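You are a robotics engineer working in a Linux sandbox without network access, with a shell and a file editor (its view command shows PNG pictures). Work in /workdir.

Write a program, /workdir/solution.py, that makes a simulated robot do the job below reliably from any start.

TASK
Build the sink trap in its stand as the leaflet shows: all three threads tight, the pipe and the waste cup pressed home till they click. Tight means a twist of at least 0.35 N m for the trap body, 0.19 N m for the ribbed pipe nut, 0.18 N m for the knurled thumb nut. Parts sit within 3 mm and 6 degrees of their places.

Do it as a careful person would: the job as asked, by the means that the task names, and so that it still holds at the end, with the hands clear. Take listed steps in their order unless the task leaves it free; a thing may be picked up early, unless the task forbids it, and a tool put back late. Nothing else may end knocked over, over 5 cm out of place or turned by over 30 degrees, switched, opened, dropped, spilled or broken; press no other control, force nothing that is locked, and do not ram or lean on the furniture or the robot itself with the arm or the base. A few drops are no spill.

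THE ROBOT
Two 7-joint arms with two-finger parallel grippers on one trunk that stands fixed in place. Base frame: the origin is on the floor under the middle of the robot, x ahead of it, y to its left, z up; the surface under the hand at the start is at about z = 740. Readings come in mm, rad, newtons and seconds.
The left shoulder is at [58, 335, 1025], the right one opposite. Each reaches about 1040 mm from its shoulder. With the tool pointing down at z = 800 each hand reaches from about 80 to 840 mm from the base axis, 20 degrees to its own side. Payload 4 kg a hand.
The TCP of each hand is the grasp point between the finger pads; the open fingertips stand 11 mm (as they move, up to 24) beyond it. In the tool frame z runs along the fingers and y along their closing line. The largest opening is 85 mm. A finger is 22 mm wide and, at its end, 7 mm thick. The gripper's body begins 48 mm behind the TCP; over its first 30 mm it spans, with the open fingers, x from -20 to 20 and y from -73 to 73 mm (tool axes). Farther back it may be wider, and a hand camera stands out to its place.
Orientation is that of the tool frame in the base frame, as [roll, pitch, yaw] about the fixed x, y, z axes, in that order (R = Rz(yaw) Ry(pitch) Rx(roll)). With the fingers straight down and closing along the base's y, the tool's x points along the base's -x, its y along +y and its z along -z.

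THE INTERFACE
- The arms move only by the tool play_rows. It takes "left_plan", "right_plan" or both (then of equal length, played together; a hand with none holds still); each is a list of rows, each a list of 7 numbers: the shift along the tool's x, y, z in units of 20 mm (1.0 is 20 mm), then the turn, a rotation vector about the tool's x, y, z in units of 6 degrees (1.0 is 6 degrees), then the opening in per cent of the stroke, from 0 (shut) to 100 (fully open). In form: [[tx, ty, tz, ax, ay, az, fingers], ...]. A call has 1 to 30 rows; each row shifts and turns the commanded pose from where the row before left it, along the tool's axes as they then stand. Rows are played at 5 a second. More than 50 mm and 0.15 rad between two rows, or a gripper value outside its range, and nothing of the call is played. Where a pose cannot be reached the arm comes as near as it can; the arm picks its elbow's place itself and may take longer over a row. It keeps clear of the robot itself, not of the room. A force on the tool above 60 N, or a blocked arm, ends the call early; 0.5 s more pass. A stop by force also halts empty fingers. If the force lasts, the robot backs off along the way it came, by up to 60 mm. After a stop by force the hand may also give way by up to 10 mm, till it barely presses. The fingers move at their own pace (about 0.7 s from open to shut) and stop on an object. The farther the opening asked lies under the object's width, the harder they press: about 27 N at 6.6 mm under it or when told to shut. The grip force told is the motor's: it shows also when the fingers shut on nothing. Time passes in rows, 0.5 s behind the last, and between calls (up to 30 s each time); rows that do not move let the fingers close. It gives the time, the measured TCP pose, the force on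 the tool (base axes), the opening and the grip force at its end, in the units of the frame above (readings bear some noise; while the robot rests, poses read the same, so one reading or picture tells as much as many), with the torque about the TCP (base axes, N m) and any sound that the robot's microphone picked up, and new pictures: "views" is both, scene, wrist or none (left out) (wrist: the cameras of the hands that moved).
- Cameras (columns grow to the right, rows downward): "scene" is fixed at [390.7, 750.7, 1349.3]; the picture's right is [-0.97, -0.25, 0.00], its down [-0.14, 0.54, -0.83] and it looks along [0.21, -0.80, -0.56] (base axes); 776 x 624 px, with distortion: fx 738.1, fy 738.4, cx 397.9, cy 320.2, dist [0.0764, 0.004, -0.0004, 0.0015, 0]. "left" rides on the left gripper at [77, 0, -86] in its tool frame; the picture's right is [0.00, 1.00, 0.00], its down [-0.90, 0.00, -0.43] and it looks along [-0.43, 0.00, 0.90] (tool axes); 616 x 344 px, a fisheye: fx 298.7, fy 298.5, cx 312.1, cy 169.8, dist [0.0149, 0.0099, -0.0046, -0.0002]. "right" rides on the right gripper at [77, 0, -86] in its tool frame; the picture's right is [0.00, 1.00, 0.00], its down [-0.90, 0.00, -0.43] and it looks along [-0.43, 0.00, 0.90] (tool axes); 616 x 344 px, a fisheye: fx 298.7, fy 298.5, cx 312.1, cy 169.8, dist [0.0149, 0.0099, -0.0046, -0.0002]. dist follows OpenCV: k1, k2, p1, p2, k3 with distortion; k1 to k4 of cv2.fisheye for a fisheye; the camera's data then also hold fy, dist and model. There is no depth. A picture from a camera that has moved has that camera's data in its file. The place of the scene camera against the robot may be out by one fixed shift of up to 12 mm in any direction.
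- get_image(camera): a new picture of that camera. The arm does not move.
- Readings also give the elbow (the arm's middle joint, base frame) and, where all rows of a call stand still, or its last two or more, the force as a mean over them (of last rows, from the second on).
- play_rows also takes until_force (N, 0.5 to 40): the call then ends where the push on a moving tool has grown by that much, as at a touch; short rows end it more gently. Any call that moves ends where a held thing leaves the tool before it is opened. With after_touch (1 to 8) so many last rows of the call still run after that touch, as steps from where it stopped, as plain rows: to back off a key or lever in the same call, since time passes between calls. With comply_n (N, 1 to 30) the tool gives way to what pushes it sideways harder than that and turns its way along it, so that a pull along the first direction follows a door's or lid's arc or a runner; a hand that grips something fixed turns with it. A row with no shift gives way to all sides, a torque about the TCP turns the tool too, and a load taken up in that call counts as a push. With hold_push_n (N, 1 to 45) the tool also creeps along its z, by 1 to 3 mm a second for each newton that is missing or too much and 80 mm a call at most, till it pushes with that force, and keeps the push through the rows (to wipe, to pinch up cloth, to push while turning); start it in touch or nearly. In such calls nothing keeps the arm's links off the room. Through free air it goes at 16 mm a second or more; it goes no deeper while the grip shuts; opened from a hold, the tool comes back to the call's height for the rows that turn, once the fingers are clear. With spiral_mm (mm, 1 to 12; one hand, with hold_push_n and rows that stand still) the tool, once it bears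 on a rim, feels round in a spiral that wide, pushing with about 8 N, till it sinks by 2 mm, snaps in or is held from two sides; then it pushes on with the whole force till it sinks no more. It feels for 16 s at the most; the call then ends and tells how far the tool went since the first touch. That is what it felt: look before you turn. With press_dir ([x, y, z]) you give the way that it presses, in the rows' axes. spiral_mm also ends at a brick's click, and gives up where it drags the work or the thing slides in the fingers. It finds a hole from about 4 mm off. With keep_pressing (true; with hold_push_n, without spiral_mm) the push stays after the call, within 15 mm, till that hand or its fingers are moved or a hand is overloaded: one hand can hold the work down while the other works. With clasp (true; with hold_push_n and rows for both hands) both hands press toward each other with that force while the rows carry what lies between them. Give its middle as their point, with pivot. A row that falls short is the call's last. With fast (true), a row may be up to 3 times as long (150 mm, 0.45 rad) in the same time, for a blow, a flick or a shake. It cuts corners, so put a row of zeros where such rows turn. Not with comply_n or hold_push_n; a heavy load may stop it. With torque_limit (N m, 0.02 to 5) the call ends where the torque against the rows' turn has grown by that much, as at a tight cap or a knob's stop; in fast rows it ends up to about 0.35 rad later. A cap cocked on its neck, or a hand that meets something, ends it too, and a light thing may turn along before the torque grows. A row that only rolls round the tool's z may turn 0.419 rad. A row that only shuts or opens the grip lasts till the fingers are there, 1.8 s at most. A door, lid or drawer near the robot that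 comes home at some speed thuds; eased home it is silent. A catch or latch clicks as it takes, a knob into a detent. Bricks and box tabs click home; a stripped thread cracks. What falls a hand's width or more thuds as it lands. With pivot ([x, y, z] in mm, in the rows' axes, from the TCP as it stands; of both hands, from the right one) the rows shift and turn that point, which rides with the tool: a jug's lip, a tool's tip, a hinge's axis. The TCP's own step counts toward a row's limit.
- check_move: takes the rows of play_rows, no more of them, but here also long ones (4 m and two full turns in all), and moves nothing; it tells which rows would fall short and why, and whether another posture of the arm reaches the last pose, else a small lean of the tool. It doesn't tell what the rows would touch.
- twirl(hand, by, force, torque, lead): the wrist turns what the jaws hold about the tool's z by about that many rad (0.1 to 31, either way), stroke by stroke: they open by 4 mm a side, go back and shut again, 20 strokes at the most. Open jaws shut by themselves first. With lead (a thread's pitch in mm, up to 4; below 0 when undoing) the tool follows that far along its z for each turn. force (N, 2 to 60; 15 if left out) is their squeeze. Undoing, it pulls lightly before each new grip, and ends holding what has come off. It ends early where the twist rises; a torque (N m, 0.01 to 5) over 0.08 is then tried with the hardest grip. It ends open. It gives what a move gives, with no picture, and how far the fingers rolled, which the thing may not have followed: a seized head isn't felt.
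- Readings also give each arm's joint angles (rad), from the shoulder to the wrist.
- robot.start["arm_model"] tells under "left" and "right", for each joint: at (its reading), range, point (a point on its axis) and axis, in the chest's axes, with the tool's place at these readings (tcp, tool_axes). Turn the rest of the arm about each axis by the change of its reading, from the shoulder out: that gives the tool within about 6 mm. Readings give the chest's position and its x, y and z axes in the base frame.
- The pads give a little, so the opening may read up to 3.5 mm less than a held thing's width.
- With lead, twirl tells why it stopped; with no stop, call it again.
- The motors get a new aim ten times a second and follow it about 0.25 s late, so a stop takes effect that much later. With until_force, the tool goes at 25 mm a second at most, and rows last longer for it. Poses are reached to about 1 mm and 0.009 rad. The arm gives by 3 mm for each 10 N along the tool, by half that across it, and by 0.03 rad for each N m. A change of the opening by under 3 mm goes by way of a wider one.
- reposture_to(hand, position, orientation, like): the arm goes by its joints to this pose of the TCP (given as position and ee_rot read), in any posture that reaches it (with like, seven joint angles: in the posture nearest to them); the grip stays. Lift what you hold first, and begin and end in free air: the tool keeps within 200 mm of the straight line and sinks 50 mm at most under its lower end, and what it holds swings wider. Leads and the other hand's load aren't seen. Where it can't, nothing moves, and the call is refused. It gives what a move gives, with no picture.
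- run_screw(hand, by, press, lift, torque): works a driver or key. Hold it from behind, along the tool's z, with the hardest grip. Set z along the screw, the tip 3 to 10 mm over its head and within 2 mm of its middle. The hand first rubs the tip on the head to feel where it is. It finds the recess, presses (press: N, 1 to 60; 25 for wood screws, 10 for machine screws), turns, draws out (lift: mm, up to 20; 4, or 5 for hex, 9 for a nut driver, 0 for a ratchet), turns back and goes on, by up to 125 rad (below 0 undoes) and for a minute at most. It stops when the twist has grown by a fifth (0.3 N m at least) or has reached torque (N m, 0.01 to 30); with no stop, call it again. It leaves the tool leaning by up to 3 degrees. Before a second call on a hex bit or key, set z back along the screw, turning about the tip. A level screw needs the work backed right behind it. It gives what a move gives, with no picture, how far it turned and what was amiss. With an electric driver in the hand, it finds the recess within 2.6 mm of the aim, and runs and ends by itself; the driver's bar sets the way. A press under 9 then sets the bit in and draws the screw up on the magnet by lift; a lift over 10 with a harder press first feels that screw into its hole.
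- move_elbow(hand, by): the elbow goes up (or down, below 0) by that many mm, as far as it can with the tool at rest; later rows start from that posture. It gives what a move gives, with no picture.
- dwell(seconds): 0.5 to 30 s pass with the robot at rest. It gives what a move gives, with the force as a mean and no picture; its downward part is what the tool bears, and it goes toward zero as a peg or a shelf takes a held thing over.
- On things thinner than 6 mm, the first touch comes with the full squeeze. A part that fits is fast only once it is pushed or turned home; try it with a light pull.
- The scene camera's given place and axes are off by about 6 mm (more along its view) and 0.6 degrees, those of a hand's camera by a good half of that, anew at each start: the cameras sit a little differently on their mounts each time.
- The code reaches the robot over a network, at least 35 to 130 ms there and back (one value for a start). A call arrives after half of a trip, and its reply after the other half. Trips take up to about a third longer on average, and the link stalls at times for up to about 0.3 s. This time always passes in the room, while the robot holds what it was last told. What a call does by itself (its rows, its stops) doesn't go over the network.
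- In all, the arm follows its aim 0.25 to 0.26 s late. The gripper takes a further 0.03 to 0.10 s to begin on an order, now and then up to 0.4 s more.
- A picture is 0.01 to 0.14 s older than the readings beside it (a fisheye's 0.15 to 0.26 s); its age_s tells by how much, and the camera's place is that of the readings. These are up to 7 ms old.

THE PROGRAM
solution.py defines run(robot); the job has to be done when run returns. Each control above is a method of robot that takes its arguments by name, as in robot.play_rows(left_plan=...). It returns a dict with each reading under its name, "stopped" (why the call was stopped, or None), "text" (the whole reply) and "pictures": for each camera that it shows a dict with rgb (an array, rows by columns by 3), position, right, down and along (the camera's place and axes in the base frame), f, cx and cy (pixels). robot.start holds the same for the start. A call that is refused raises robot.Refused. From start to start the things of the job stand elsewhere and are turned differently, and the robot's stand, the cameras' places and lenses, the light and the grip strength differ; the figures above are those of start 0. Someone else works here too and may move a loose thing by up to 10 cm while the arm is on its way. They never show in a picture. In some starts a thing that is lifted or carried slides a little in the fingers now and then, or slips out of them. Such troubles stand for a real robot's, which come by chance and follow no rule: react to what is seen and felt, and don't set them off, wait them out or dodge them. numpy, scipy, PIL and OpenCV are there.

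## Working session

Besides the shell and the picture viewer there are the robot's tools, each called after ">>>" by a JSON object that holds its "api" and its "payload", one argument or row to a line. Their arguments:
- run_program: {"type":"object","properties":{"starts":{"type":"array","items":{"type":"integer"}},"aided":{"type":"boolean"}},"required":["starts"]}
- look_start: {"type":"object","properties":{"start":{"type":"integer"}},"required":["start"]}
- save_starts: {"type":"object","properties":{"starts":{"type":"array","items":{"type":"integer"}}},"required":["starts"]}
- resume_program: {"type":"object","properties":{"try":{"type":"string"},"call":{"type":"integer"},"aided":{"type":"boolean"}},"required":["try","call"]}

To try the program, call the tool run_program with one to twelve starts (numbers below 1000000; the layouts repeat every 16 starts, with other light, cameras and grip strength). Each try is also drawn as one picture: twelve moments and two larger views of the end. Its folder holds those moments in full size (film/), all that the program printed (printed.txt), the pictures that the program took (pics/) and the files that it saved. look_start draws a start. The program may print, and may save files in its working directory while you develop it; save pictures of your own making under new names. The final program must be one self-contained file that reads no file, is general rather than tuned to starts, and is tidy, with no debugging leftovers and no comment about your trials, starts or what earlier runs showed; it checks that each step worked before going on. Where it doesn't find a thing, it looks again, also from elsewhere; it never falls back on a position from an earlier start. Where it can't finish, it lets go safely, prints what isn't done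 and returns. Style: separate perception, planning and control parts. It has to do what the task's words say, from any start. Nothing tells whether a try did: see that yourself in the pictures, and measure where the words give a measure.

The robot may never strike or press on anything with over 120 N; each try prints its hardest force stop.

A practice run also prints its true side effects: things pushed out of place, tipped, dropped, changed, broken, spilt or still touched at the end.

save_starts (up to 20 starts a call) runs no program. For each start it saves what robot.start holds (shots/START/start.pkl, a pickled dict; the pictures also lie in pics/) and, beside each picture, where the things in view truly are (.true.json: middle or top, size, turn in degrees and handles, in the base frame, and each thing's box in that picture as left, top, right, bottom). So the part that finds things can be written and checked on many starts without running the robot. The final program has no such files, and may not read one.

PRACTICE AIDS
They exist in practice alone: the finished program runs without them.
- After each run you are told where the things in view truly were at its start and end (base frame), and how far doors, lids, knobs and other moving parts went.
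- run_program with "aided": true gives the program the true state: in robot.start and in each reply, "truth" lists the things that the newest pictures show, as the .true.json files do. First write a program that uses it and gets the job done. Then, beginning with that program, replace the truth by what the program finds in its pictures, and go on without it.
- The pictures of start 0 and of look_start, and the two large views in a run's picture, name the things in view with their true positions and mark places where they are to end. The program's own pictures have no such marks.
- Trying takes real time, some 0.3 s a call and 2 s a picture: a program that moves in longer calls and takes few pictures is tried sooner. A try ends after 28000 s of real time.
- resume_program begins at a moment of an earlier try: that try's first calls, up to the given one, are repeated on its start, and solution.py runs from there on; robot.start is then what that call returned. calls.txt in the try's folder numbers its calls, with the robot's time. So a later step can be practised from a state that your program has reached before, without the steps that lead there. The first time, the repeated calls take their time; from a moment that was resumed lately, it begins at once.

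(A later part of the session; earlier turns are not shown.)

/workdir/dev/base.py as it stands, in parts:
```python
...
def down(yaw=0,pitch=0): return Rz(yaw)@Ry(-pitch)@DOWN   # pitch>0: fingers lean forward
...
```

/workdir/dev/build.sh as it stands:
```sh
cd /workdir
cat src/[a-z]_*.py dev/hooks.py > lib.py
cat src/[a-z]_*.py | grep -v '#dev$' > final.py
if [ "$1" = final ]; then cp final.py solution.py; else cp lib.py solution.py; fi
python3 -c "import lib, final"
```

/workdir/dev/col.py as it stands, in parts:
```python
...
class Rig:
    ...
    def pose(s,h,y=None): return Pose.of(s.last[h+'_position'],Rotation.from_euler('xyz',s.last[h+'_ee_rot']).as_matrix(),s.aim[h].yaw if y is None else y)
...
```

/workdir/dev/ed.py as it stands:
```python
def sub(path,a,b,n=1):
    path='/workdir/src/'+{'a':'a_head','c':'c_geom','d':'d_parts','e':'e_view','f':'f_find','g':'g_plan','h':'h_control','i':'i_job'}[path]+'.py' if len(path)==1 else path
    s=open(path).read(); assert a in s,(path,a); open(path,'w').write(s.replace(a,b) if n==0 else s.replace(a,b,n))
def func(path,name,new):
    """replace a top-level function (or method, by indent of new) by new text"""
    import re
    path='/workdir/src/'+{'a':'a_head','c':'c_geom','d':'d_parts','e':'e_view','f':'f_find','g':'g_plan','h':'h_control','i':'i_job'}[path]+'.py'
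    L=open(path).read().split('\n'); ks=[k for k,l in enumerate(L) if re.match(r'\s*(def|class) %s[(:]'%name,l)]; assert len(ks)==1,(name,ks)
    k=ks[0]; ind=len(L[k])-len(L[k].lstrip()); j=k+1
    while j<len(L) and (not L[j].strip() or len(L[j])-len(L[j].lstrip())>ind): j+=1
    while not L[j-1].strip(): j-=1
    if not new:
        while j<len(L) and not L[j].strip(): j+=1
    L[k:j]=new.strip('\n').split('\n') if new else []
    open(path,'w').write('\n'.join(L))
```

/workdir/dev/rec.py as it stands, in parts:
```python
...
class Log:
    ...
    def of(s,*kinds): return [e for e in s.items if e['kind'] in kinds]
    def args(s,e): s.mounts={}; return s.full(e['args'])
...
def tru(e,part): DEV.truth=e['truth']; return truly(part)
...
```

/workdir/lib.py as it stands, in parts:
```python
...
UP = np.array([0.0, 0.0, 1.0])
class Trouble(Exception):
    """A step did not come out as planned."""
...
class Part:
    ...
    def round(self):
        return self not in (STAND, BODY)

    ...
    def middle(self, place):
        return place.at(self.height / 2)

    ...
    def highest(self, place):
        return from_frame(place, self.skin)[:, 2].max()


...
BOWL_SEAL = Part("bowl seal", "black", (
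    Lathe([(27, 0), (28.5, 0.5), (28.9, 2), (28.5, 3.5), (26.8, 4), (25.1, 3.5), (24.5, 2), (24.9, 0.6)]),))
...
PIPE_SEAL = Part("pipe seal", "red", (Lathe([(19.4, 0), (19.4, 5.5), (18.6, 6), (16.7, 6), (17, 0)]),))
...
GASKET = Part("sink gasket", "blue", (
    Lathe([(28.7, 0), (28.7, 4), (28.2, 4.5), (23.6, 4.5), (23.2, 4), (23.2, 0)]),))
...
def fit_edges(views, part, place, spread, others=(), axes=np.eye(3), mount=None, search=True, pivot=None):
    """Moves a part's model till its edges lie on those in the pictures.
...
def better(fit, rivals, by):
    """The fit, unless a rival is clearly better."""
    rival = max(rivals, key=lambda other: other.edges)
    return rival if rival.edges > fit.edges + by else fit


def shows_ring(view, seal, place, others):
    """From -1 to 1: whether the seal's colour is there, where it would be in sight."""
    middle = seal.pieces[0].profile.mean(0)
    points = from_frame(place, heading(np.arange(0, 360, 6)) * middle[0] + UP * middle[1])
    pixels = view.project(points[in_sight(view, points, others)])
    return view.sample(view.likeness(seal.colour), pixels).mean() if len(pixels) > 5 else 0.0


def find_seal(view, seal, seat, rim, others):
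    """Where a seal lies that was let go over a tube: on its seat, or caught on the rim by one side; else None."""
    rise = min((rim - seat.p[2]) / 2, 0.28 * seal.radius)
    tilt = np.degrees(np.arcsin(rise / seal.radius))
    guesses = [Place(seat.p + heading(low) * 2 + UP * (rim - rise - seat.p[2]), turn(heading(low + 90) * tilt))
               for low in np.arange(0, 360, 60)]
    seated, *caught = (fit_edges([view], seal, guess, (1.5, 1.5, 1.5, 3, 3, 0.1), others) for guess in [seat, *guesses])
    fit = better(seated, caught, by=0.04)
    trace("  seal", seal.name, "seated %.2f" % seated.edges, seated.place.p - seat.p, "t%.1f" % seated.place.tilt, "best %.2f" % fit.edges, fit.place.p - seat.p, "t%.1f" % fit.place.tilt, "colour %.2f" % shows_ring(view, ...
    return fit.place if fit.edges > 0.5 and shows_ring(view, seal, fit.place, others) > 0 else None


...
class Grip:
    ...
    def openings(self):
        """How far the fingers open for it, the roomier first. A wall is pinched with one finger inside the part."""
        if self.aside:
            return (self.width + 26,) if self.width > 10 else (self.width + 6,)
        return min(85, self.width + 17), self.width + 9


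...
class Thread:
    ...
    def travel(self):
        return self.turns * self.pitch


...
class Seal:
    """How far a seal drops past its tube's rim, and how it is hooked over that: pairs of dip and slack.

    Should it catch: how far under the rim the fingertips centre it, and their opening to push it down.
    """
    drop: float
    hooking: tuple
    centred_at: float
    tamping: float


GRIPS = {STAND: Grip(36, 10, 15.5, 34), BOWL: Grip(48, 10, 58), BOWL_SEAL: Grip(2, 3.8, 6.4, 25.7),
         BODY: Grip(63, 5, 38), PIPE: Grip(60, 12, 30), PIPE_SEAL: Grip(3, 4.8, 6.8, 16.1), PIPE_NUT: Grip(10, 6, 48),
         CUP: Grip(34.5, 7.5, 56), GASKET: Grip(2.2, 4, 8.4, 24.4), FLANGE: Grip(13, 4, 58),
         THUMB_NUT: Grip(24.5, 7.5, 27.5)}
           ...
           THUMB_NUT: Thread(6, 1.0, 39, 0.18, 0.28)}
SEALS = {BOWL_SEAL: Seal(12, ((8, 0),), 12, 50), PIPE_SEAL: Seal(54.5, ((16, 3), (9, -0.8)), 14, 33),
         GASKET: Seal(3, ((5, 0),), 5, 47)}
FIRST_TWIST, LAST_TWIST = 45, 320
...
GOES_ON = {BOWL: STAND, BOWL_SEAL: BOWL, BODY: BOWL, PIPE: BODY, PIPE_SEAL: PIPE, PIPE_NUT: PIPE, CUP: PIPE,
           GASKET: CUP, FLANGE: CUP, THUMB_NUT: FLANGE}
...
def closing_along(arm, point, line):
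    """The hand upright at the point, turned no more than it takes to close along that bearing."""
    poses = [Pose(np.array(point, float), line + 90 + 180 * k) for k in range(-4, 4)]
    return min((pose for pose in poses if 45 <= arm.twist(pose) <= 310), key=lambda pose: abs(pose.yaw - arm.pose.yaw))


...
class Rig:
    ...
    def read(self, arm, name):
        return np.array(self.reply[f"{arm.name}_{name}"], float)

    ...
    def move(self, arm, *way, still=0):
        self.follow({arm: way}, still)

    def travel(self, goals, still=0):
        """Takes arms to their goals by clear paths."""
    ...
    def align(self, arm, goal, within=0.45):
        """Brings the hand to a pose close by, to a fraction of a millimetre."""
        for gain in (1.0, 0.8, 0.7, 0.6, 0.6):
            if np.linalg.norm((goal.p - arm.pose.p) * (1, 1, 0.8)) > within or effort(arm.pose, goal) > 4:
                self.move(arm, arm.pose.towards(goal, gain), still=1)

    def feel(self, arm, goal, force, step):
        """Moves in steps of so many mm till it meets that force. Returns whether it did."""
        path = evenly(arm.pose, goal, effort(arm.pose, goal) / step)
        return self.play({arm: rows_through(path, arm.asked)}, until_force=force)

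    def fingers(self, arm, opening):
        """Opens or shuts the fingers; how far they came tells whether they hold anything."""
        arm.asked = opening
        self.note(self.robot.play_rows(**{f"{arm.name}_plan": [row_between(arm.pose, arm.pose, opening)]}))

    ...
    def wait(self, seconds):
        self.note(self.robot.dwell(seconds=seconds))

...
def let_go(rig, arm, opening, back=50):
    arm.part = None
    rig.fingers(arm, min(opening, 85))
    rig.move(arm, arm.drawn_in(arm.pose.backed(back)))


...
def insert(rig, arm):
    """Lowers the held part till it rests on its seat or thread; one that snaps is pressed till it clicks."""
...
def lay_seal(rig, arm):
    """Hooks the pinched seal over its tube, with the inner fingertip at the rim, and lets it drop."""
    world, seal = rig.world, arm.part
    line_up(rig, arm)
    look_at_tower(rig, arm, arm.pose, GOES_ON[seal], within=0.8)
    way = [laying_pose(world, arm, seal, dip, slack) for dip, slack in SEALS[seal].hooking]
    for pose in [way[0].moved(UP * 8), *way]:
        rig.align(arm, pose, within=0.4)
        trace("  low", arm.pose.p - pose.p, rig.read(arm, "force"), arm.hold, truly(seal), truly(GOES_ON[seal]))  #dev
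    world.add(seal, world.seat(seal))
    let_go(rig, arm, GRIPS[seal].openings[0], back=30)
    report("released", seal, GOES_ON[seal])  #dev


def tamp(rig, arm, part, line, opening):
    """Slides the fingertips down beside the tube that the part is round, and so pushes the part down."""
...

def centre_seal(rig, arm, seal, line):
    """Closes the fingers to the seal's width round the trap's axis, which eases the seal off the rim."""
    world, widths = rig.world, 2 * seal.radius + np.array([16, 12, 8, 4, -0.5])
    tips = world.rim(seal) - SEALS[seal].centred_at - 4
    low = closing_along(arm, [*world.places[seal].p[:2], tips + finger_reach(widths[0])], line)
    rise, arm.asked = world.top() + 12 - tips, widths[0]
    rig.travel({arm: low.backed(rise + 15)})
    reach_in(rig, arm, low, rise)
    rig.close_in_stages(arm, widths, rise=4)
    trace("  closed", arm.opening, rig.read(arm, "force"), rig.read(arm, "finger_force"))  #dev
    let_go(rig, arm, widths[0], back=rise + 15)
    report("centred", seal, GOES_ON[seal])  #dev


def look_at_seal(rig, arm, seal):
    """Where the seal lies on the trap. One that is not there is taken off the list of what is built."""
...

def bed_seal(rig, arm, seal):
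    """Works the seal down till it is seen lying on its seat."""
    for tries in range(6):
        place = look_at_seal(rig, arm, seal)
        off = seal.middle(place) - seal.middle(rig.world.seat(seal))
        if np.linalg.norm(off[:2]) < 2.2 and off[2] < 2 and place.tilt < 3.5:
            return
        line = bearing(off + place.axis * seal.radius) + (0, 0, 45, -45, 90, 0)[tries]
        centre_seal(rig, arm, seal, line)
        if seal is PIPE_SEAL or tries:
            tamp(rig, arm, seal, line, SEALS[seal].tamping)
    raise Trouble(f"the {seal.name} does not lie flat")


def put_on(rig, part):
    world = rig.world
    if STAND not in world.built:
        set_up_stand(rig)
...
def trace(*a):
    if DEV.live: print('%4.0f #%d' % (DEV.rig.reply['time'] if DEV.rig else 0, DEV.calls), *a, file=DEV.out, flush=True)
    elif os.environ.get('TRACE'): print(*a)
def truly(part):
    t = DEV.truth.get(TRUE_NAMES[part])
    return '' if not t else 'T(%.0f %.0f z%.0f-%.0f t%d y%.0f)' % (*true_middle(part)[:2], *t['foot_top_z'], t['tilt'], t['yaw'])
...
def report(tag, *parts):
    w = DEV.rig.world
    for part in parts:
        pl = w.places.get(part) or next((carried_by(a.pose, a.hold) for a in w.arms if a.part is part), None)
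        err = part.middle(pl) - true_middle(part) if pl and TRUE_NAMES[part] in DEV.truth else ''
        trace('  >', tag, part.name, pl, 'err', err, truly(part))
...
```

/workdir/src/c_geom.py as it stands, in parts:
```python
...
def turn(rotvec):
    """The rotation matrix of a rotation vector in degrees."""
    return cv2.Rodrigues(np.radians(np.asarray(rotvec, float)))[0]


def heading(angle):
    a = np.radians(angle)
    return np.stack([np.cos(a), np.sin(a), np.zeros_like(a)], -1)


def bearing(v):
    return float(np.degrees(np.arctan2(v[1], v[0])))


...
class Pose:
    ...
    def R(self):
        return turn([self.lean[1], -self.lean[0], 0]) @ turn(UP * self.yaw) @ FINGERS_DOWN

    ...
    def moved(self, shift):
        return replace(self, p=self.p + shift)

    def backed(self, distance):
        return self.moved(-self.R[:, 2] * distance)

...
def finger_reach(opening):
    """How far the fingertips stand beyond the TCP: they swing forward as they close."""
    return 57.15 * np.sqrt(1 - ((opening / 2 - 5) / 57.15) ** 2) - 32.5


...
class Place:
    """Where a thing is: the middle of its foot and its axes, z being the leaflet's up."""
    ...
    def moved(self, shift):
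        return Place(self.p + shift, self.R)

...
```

>>> {"api": "resume_program", "payload": {
  "try": "037_start77",
  "call": 298,
  "aided": true
}}

```text
start 77: the program ran to its end; ended at 582 s after 19 calls; force stops 0; side effects: none; picture: runs/040_start77/film.png
truly, at the start (base frame, mm): trap stand middle [527.0, 66.0, 769.0], turned 1.0 degrees; trap bowl middle [355.0, 122.0, 771.0], turned 161.0 degrees; bowl seal middle [655.0, 170.0, 756.0], turned -90.0 degrees; pipe seal middle [695.0, -140.0, 757.0], turned -90.0 degrees; sink gasket middle [600.0, -260.0, 756.0], turned -90.0 degrees; steel waste flange middle [701.0, -261.0, 754.0], turned -85.0 degrees; trap body middle [544.0, 224.0, 781.0], turned 86.0 degrees; inlet pipe middle [614.0, 351.0, 786.0], turned -24.0 degrees; ribbed pipe nut middle [605.0, -111.0, 756.0], turned 156.0 degrees; waste cup middle [424.0, -75.0, 764.0], turned 34.0 degrees; knurled thumb nut middle [392.0, -197.0, 755.0], turned -59.0 degrees; green drying board middle [605.0, 10.0, 747.0], turned -90.0 degrees
truly, at the end (base frame, mm): trap stand middle [544.0, 14.0, 769.0], turned -90.0 degrees; trap bowl middle [544.0, 14.0, 798.0], turned 154.0 degrees; bowl seal middle [544.0, 14.0, 819.0], turned -84.0 degrees; pipe seal middle [544.0, 14.0, 938.0], turned -81.0 degrees; sink gasket middle [600.0, -260.0, 756.0], turned -90.0 degrees; steel waste flange middle [701.0, -261.0, 754.0], turned -85.0 degrees; trap body middle [544.0, 24.0, 855.0], turned 90.0 degrees; inlet pipe middle [544.0, 14.0, 904.0], turned -55.0 degrees; ribbed pipe nut middle [605.0, -111.0, 756.0], turned 156.0 degrees; waste cup middle [424.0, -75.0, 764.0], turned 34.0 degrees; knurled thumb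 nut middle [392.0, -197.0, 755.0], turned -59.0 degrees; green drying board middle [605.0, 10.0, 747.0], turned -90.0 degrees; sink trap leaflet middle [891.0, 13.0, 873.0], turned -88.0 degrees
err [-0.2  0.5  0.3]
low T(544 13 z940-952 t9 y-78) pipe T(544 14 z865-944 t0 y-55) 6.8
first T(544 14 z931-944 t10 y-81) pipe T(544 14 z865-943 t0 y-55) 10.0
second T(544 14 z931-944 t10 y-81) pipe T(544 14 z865-943 t0 y-55) 14.2
up T(544 14 z931-944 t10 y-81) pipe T(544 14 z865-943 t0 y-55) 14.2
```

>>> {"api": "resume_program", "payload": {
  "try": "037_start77",
  "call": 298,
  "aided": true
}}

```text
start 77: the program ran to its end; ended at 579 s after 16 calls; force stops 0; side effects: none; picture: runs/041_start77/film.png
truly, at the start (base frame, mm): trap stand middle [527.0, 66.0, 769.0], turned 1.0 degrees; trap bowl middle [355.0, 122.0, 771.0], turned 161.0 degrees; bowl seal middle [655.0, 170.0, 756.0], turned -90.0 degrees; pipe seal middle [695.0, -140.0, 757.0], turned -90.0 degrees; sink gasket middle [600.0, -260.0, 756.0], turned -90.0 degrees; steel waste flange middle [701.0, -261.0, 754.0], turned -85.0 degrees; trap body middle [544.0, 224.0, 781.0], turned 86.0 degrees; inlet pipe middle [614.0, 351.0, 786.0], turned -24.0 degrees; ribbed pipe nut middle [605.0, -111.0, 756.0], turned 156.0 degrees; waste cup middle [424.0, -75.0, 764.0], turned 34.0 degrees; knurled thumb nut middle [392.0, -197.0, 755.0], turned -59.0 degrees; green drying board middle [605.0, 10.0, 747.0], turned -90.0 degrees
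truly, at the end (base frame, mm): trap stand middle [544.0, 14.0, 769.0], turned -90.0 degrees; trap bowl middle [544.0, 14.0, 798.0], turned 154.0 degrees; bowl seal middle [544.0, 14.0, 819.0], turned -84.0 degrees; pipe seal middle [543.0, 14.0, 940.0], turned -72.0 degrees; sink gasket middle [600.0, -260.0, 756.0], turned -90.0 degrees; steel waste flange middle [701.0, -261.0, 754.0], turned -85.0 degrees; trap body middle [544.0, 24.0, 855.0], turned 90.0 degrees; inlet pipe middle [544.0, 14.0, 904.0], turned -55.0 degrees; ribbed pipe nut middle [605.0, -111.0, 756.0], turned 156.0 degrees; waste cup middle [424.0, -75.0, 764.0], turned 34.0 degrees; knurled thumb nut middle [392.0, -197.0, 755.0], turned -59.0 degrees; green drying board middle [605.0, 10.0, 747.0], turned -90.0 degrees; sink trap leaflet middle [891.0, 13.0, 873.0], turned -88.0 degrees
err [ 0.4 -0.7  0.3]
low T(545 13 z939-953 t11 y-78) pipe T(545 13 z865-944 t1 y-54) 6.2
first T(545 13 z935-953 t16 y-80) pipe T(545 13 z865-944 t0 y-55) 10.0
second T(544 15 z932-951 t17 y-81) pipe T(544 14 z865-943 t0 y-55) 14.0
up T(543 14 z928-953 t22 y-72) pipe T(544 14 z865-943 t0 y-55) 14.0
```

>>> {"api": "resume_program", "payload": {
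  "try": "037_start77",
  "call": 298,
  "aided": true
}}

```text
start 77: the program ran to its end; ended at 583 s after 19 calls; force stops 0; side effects: none; picture: runs/042_start77/film.png
truly, at the start (base frame, mm): trap stand middle [527.0, 66.0, 769.0], turned 1.0 degrees; trap bowl middle [355.0, 122.0, 771.0], turned 161.0 degrees; bowl seal middle [655.0, 170.0, 756.0], turned -90.0 degrees; pipe seal middle [695.0, -140.0, 757.0], turned -90.0 degrees; sink gasket middle [600.0, -260.0, 756.0], turned -90.0 degrees; steel waste flange middle [701.0, -261.0, 754.0], turned -85.0 degrees; trap body middle [544.0, 224.0, 781.0], turned 86.0 degrees; inlet pipe middle [614.0, 351.0, 786.0], turned -24.0 degrees; ribbed pipe nut middle [605.0, -111.0, 756.0], turned 156.0 degrees; waste cup middle [424.0, -75.0, 764.0], turned 34.0 degrees; knurled thumb nut middle [392.0, -197.0, 755.0], turned -59.0 degrees; green drying board middle [605.0, 10.0, 747.0], turned -90.0 degrees
truly, at the end (base frame, mm): trap stand middle [544.0, 14.0, 769.0], turned -90.0 degrees; trap bowl middle [544.0, 14.0, 798.0], turned 153.0 degrees; bowl seal middle [544.0, 14.0, 819.0], turned -84.0 degrees; pipe seal middle [544.0, 14.0, 938.0], turned -83.0 degrees; sink gasket middle [600.0, -260.0, 756.0], turned -90.0 degrees; steel waste flange middle [701.0, -261.0, 754.0], turned -85.0 degrees; trap body middle [544.0, 24.0, 855.0], turned 90.0 degrees; inlet pipe middle [544.0, 14.0, 904.0], turned -55.0 degrees; ribbed pipe nut middle [605.0, -111.0, 756.0], turned 156.0 degrees; waste cup middle [424.0, -75.0, 764.0], turned 34.0 degrees; knurled thumb nut middle [392.0, -197.0, 755.0], turned -59.0 degrees; green drying board middle [605.0, 10.0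, 747.0], turned -90.0 degrees; sink trap leaflet middle [891.0, 13.0, 873.0], turned -88.0 degrees
err [-0.2 -0.2  0.7]
low T(544 12 z941-953 t9 y-78) pipe T(544 13 z865-944 t1 y-55) 6.8
first T(544 14 z929-947 t13 y-83) pipe T(544 14 z865-943 t0 y-55) 9.7
second T(544 14 z929-947 t13 y-83) pipe T(544 14 z865-943 t0 y-55) 13.9
up T(544 14 z929-947 t13 y-83) pipe T(544 14 z865-943 t0 y-55) 13.9
```

>>> {"api": "resume_program", "payload": {
  "try": "037_start77",
  "call": 298,
  "aided": true
}}

```text
start 77: the program ran to its end; ended at 573 s after 10 calls; force stops 0; side effects: none; picture: runs/043_start77/film.png
truly, at the start (base frame, mm): trap stand middle [527.0, 66.0, 769.0], turned 1.0 degrees; trap bowl middle [355.0, 122.0, 771.0], turned 161.0 degrees; bowl seal middle [655.0, 170.0, 756.0], turned -90.0 degrees; pipe seal middle [695.0, -140.0, 757.0], turned -90.0 degrees; sink gasket middle [600.0, -260.0, 756.0], turned -90.0 degrees; steel waste flange middle [701.0, -261.0, 754.0], turned -85.0 degrees; trap body middle [544.0, 224.0, 781.0], turned 86.0 degrees; inlet pipe middle [614.0, 351.0, 786.0], turned -24.0 degrees; ribbed pipe nut middle [605.0, -111.0, 756.0], turned 156.0 degrees; waste cup middle [424.0, -75.0, 764.0], turned 34.0 degrees; knurled thumb nut middle [392.0, -197.0, 755.0], turned -59.0 degrees; green drying board middle [605.0, 10.0, 747.0], turned -90.0 degrees
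truly, at the end (base frame, mm): trap stand middle [544.0, 14.0, 769.0], turned -90.0 degrees; trap bowl middle [544.0, 14.0, 798.0], turned 153.0 degrees; bowl seal middle [544.0, 14.0, 819.0], turned -84.0 degrees; pipe seal middle [544.0, 13.0, 923.0], turned -79.0 degrees; sink gasket middle [600.0, -260.0, 756.0], turned -90.0 degrees; steel waste flange middle [701.0, -261.0, 754.0], turned -85.0 degrees; trap body middle [544.0, 24.0, 856.0], turned 90.0 degrees; inlet pipe middle [544.0, 13.0, 905.0], turned -55.0 degrees; ribbed pipe nut middle [605.0, -111.0, 756.0], turned 156.0 degrees; waste cup middle [424.0, -75.0, 764.0], turned 34.0 degrees; knurled thumb nut middle [392.0, -197.0, 755.0], turned -59.0 degrees; green drying board middle [605.0, 10.0, 747.0], turned -90.0 degrees; sink trap leaflet middle [891.0, 13.0, 873.0], turned -88.0 degrees
err [ 0.7 -1.  -0.1]
low T(545 12 z940-952 t8 y-78) pipe T(545 13 z865-944 t1 y-55) 6.8
first T(545 13 z937-952 t12 y-80) pipe T(544 13 z865-944 t0 y-55) 10.0
second T(544 14 z933-951 t14 y-81) pipe T(544 14 z865-943 t0 y-55) 14.3
up T(544 15 z917-930 t9 y-79) pipe T(544 15 z865-944 t0 y-55) 14.3
```

```bash
cd /workdir && cat > w/p2.py <<'E'
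import sys; sys.path.insert(0,'dev')
from ed import *
func('f','find_seal','''def cocked(seal, seat, height, tilt):
    """A seal round its tube, with its middle at that height and one side or another low."""
    return [Place(np.array([*seat.p[:2], height]) + heading(low) * max(2, tilt / 8.5) - R[:, 2] * seal.height / 2, R)
            for low in np.arange(0, 360, 60) for R in [turn(heading(low + 90) * tilt)]]


def find_seal(view, seal, seat, rim, others):
    """Where a seal lies that was let go over a tube: on its seat, caught on the rim or stuck between; else None."""
    def fits(guesses):
        return [fit_edges([view], seal, guess, (1.5, 1.5, 1.5, 3, 3, 0.1), others) for guess in guesses]

    def is_there(fit):
        trace("  seal", seal.name, "%.2f" % fit.edges, fit.place.p - seat.p, "t%.1f" % fit.place.tilt, "colour %.2f" % shows_ring(view, seal, fit.place, others))  #dev
        return fit.edges > 0.5 and shows_ring(view, seal, fit.place, others) > 0

    rise, low = min((rim - seat.p[2]) / 2, 0.28 * seal.radius), seal.middle(seat)[2]
    caught = cocked(seal, seat, max(low + rise, rim - 4), np.degrees(np.arcsin(rise / seal.radius)))
    fit = better(*fits([seat]), fits(caught), by=0.04)
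    if seal is PIPE_SEAL and not (fit.edges > 0.65 and is_there(fit)):
        stuck = [place for height in np.arange(low + 6, rim - 6, 7) for place in cocked(seal, seat, height, 9)[::2]]
        hanging = cocked(seal, seat, rim - 4, 28) + cocked(seal, seat, rim - 4, 40)
        fit = better(fit, fits(hanging + stuck), by=0.02)
    return fit.place if is_there(fit) else None
''')
sub('g','''    """How far a seal drops past its tube's rim, and how it is hooked over that: pairs of dip and slack.

    Should it catch: how far under the rim the fingertips centre it, and their opening to push it down.
    """
    drop: float
    hooking: tuple
''','''    """How far a seal drops past its tube's rim, how it is hooked over that (pairs of dip and slack), and how
    far the fingers first open, so that they still guide it.

    Should it catch: how far under the rim the fingertips centre it, and their opening to push it down.
    """
    drop: float
    hooking: tuple
    loosened: float
''')
sub('g','''SEALS = {BOWL_SEAL: Seal(12, ((8, 0),), 12, 50), PIPE_SEAL: Seal(54.5, ((16, 3), (9, -0.8)), 14, 33),
         GASKET: Seal(3, ((5, 0),), 5, 47)}''','''SEALS = {BOWL_SEAL: Seal(12, ((8, 0),), 6, 12, 50), PIPE_SEAL: Seal(54.5, ((13, 3), (6, 0.2)), 3.2, 3, 33.5),
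         GASKET: Seal(3, ((5, 0),), 6, 5, 47)}''')
sub('i','''    let_go(rig, arm, GRIPS[seal].openings[0], back=30)
''','''    rig.fingers(arm, arm.opening + SEALS[seal].loosened)
    rig.wait(0.5)
    let_go(rig, arm, GRIPS[seal].width + 12, back=30)
''')
sub('i','''def centre_seal(rig''','''def press_level(rig, arm, seal, place):
    """Strokes the high side of a cocked seal outward and down, till it is level with the rim."""
    world, high, arm.asked = rig.world, -heading(bearing(place.axis)), 0.0
    tips = np.array([*world.places[seal].p[:2], world.rim(seal) + 0.5]) + high * (seal.radius - 5)
    low = closing_along(arm, tips + UP * finger_reach(0), bearing(high))
    over = low.moved(UP * 16 - high * place.tilt / 4)
    rig.travel({arm: over.backed(15)})
    rig.align(arm, over)
    rig.feel(arm, low, force=4, step=1)
    trace("  pressed", arm.pose.p - low.p, rig.read(arm, "force"), truly(seal))  #dev
    rig.move(arm, arm.pose.backed(30))
    report("levelled", seal, GOES_ON[seal])  #dev


def centre_seal(rig''')
func('i','bed_seal','''def bed_seal(rig, arm, seal):
    """Works the seal down till it is seen lying on its seat."""
    world = rig.world
    for tries, aslant in enumerate((0, 0, 0, 45, -45, 90, 0)):
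        place = look_at_seal(rig, arm, seal)
        off = seal.middle(place) - seal.middle(world.seat(seal))
        if np.linalg.norm(off[:2]) < (3 if seal is PIPE_SEAL else 2.2) and off[2] < 2 and place.tilt < 3.5:
            return
        line = bearing(off + place.axis * seal.radius) + aslant
        if seal is not PIPE_SEAL:
            centre_seal(rig, arm, seal, line)
        if seal is PIPE_SEAL and seal.highest(place) > world.rim(seal) + 3 and place.tilt > 12:
            press_level(rig, arm, seal, place)
        elif seal is PIPE_SEAL or tries:
            tamp(rig, arm, seal, line, SEALS[seal].tamping)
    raise Trouble(f"the {seal.name} does not lie flat")
''')
E
python3 w/p2.py && sh dev/build.sh && cat > w/s4.py <<'E'
import sys; sys.path.insert(0,"/workdir/dev")
from rec import *
import time,glob
for run in ['037_start77','036_start57','037_start64','037_start70','037_start74']:
    L=Log(run)
    for e in L.of('find_seal'):
        v,seal,seat,rim,others=L.args(e)
        if seal is not PIPE_SEAL and run!='037_start64': continue
        t=time.time(); pl=find_seal(v,seal,seat,rim,[tuple(o) for o in others])
        print(run,e['call'],seal.name,pl and (seal.middle(pl),round(pl.tilt),round(bearing(pl.axis)),round(seal.highest(pl)-rim,1)),tru(e,seal),'%.1fs'%(time.time()-t))
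E
OMP_NUM_THREADS=1 python3 w/s4.py
```

```text
037_start77 316 pipe seal None T(541 16 z921-959 t37 y-83) 1.9s
037_start77 318 pipe seal (array([542.7,  15. , 919.5]), 9, 116, np.float64(-18.2)) T(541 16 z921-959 t37 y-83) 1.9s
037_start77 320 pipe seal None T(541 16 z921-959 t37 y-83) 1.8s
036_start57 191 pipe seal (array([606. , -19.4, 814. ]), 10, -114, np.float64(-4.9)) T(608 -14 z801-841 t43 y-8) 1.9s
036_start57 193 pipe seal (array([608. , -16.4, 820. ]), 16, -57, np.float64(2.9)) T(608 -14 z801-841 t43 y-8) 0.4s
036_start57 209 pipe seal None T(568 -2 z747-753 t180 y99) 1.6s
036_start57 211 pipe seal None T(568 -2 z747-753 t180 y99) 1.7s
036_start57 213 pipe seal None T(568 -2 z747-753 t180 y99) 1.6s
037_start64 105 bowl seal (array([557.9,  -2.6, 819. ]), 1, 42, np.float64(-7.4)) T(559 -2 z817-821 t0 y-103) 0.4s
037_start64 327 pipe seal (array([557.1,  -1.4, 939.4]), 18, 117, np.float64(4.5)) T(558 0 z929-951 t20 y-83) 0.4s
037_start64 346 pipe seal (array([557.7,  -1.2, 938.6]), 18, 124, np.float64(3.8)) T(559 0 z928-951 t19 y-82) 0.4s
037_start64 365 pipe seal (array([558.4,  -2.9, 892.1]), 1, 39, np.float64(-48.0)) T(559 -2 z889-895 t0 y-86) 0.3s
037_start64 527 sink gasket (array([557.5,  -2.5, 968.7]), 1, 178, np.float64(1.6)) T(558 -2 z967-972 t0 y-57) 0.3s
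037_start70 262 pipe seal (array([422.6, -10.7, 932.2]), 18, 122, np.float64(4.3)) T(422 -12 z922-944 t19 y-31) 0.2s
037_start70 278 pipe seal (array([422.7, -11.6, 931.9]), 15, -173, np.float64(3.0)) T(422 -13 z923-942 t14 y-30) 0.3s
037_start70 292 pipe seal (array([421.3, -12.1, 885. ]), 0, -29, np.float64(-48.4)) T(421 -13 z882-888 t0 y-35) 0.3s
037_start70 310 pipe seal (array([422.2, -11.7, 884.9]), 0, 114, np.float64(-48.5)) T(421 -13 z882-888 t0 y-35) 0.3s
037_start74 261 pipe seal (array([572.5,  -0.2, 939.3]), 16, -3, np.float64(3.9)) T(574 0 z930-949 t15 y-12) 0.2s
037_start74 279 pipe seal (array([572.8,  -0. , 939.8]), 16, 6, np.float64(4.1)) T(574 0 z930-949 t15 y-12) 0.2s
037_start74 299 pipe seal (array([571.8,  -0.4, 892.1]), 0, 106, np.float64(-48.3)) T(573 0 z889-895 t0 y-12) 0.2s
```

```bash
cd /workdir && ls . src dev w && wc -l src/* && cat dev/build.sh
```

```text
.:
dev
final.py
lib.py
pics
runs
shots
solution.py
src
start0
w

dev:
base.py
build.sh
cam.py
col.py
data.py
e1.py
e10.py
e11.py
e12.py
e13.py
e14.py
e15.py
e16.py
e17.py
e18.py
e19.py
e2.py
e20.py
e21.py
e22.py
e23.py
e24.py
e25.py
e26.py
e27.py
e28.py
e3.py
e4.py
e5.py
e6.py
e7.py
e8.py
e9.py
ed.py
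fake.py
handgeo.py
hooks.py
mont.py
pr.sh
rec.py
restore.py
room.py
shape.py
tr.sh
x_release.py
x_rings.py

src:
a_head.py
c_geom.py
d_parts.py
e_view.py
f_find.py
g_plan.py
h_control.py
i_job.py

w:
a.png
all0.png
all1.png
b.png
e1.py
e2.py
e3.py
e4.py
e5.py
e6.py
e7.py
k1.py
k2.py
lay.png
lay.py
m.png
o.png
o1
o2
p1.py
p2.py
prof
q1.py
q2.py
q3.py
q4.py
q5.py
q6.py
q6.txt
q7.py
q8.py
q8.txt
r1.png
r1.py
r2.py
r3.py
s1.py
s2.py
s3.py
s4.py
s5.py
sets.py
src_034
t1.py
t2.py
t3.py
t4.py
t5.py
t6.py
t7.py
tab.py
top.txt
    24 src/a_head.py
   221 src/c_geom.py
   161 src/d_parts.py
   238 src/e_view.py
   317 src/f_find.py
   539 src/g_plan.py
   170 src/h_control.py
   592 src/i_job.py
  2262 total
cd /workdir
cat src/[a-z]_*.py dev/hooks.py > lib.py
cat src/[a-z]_*.py | grep -v '#dev$' > final.py
if [ "$1" = final ]; then cp final.py solution.py; else cp lib.py solution.py; fi
python3 -c "import lib, final"
```

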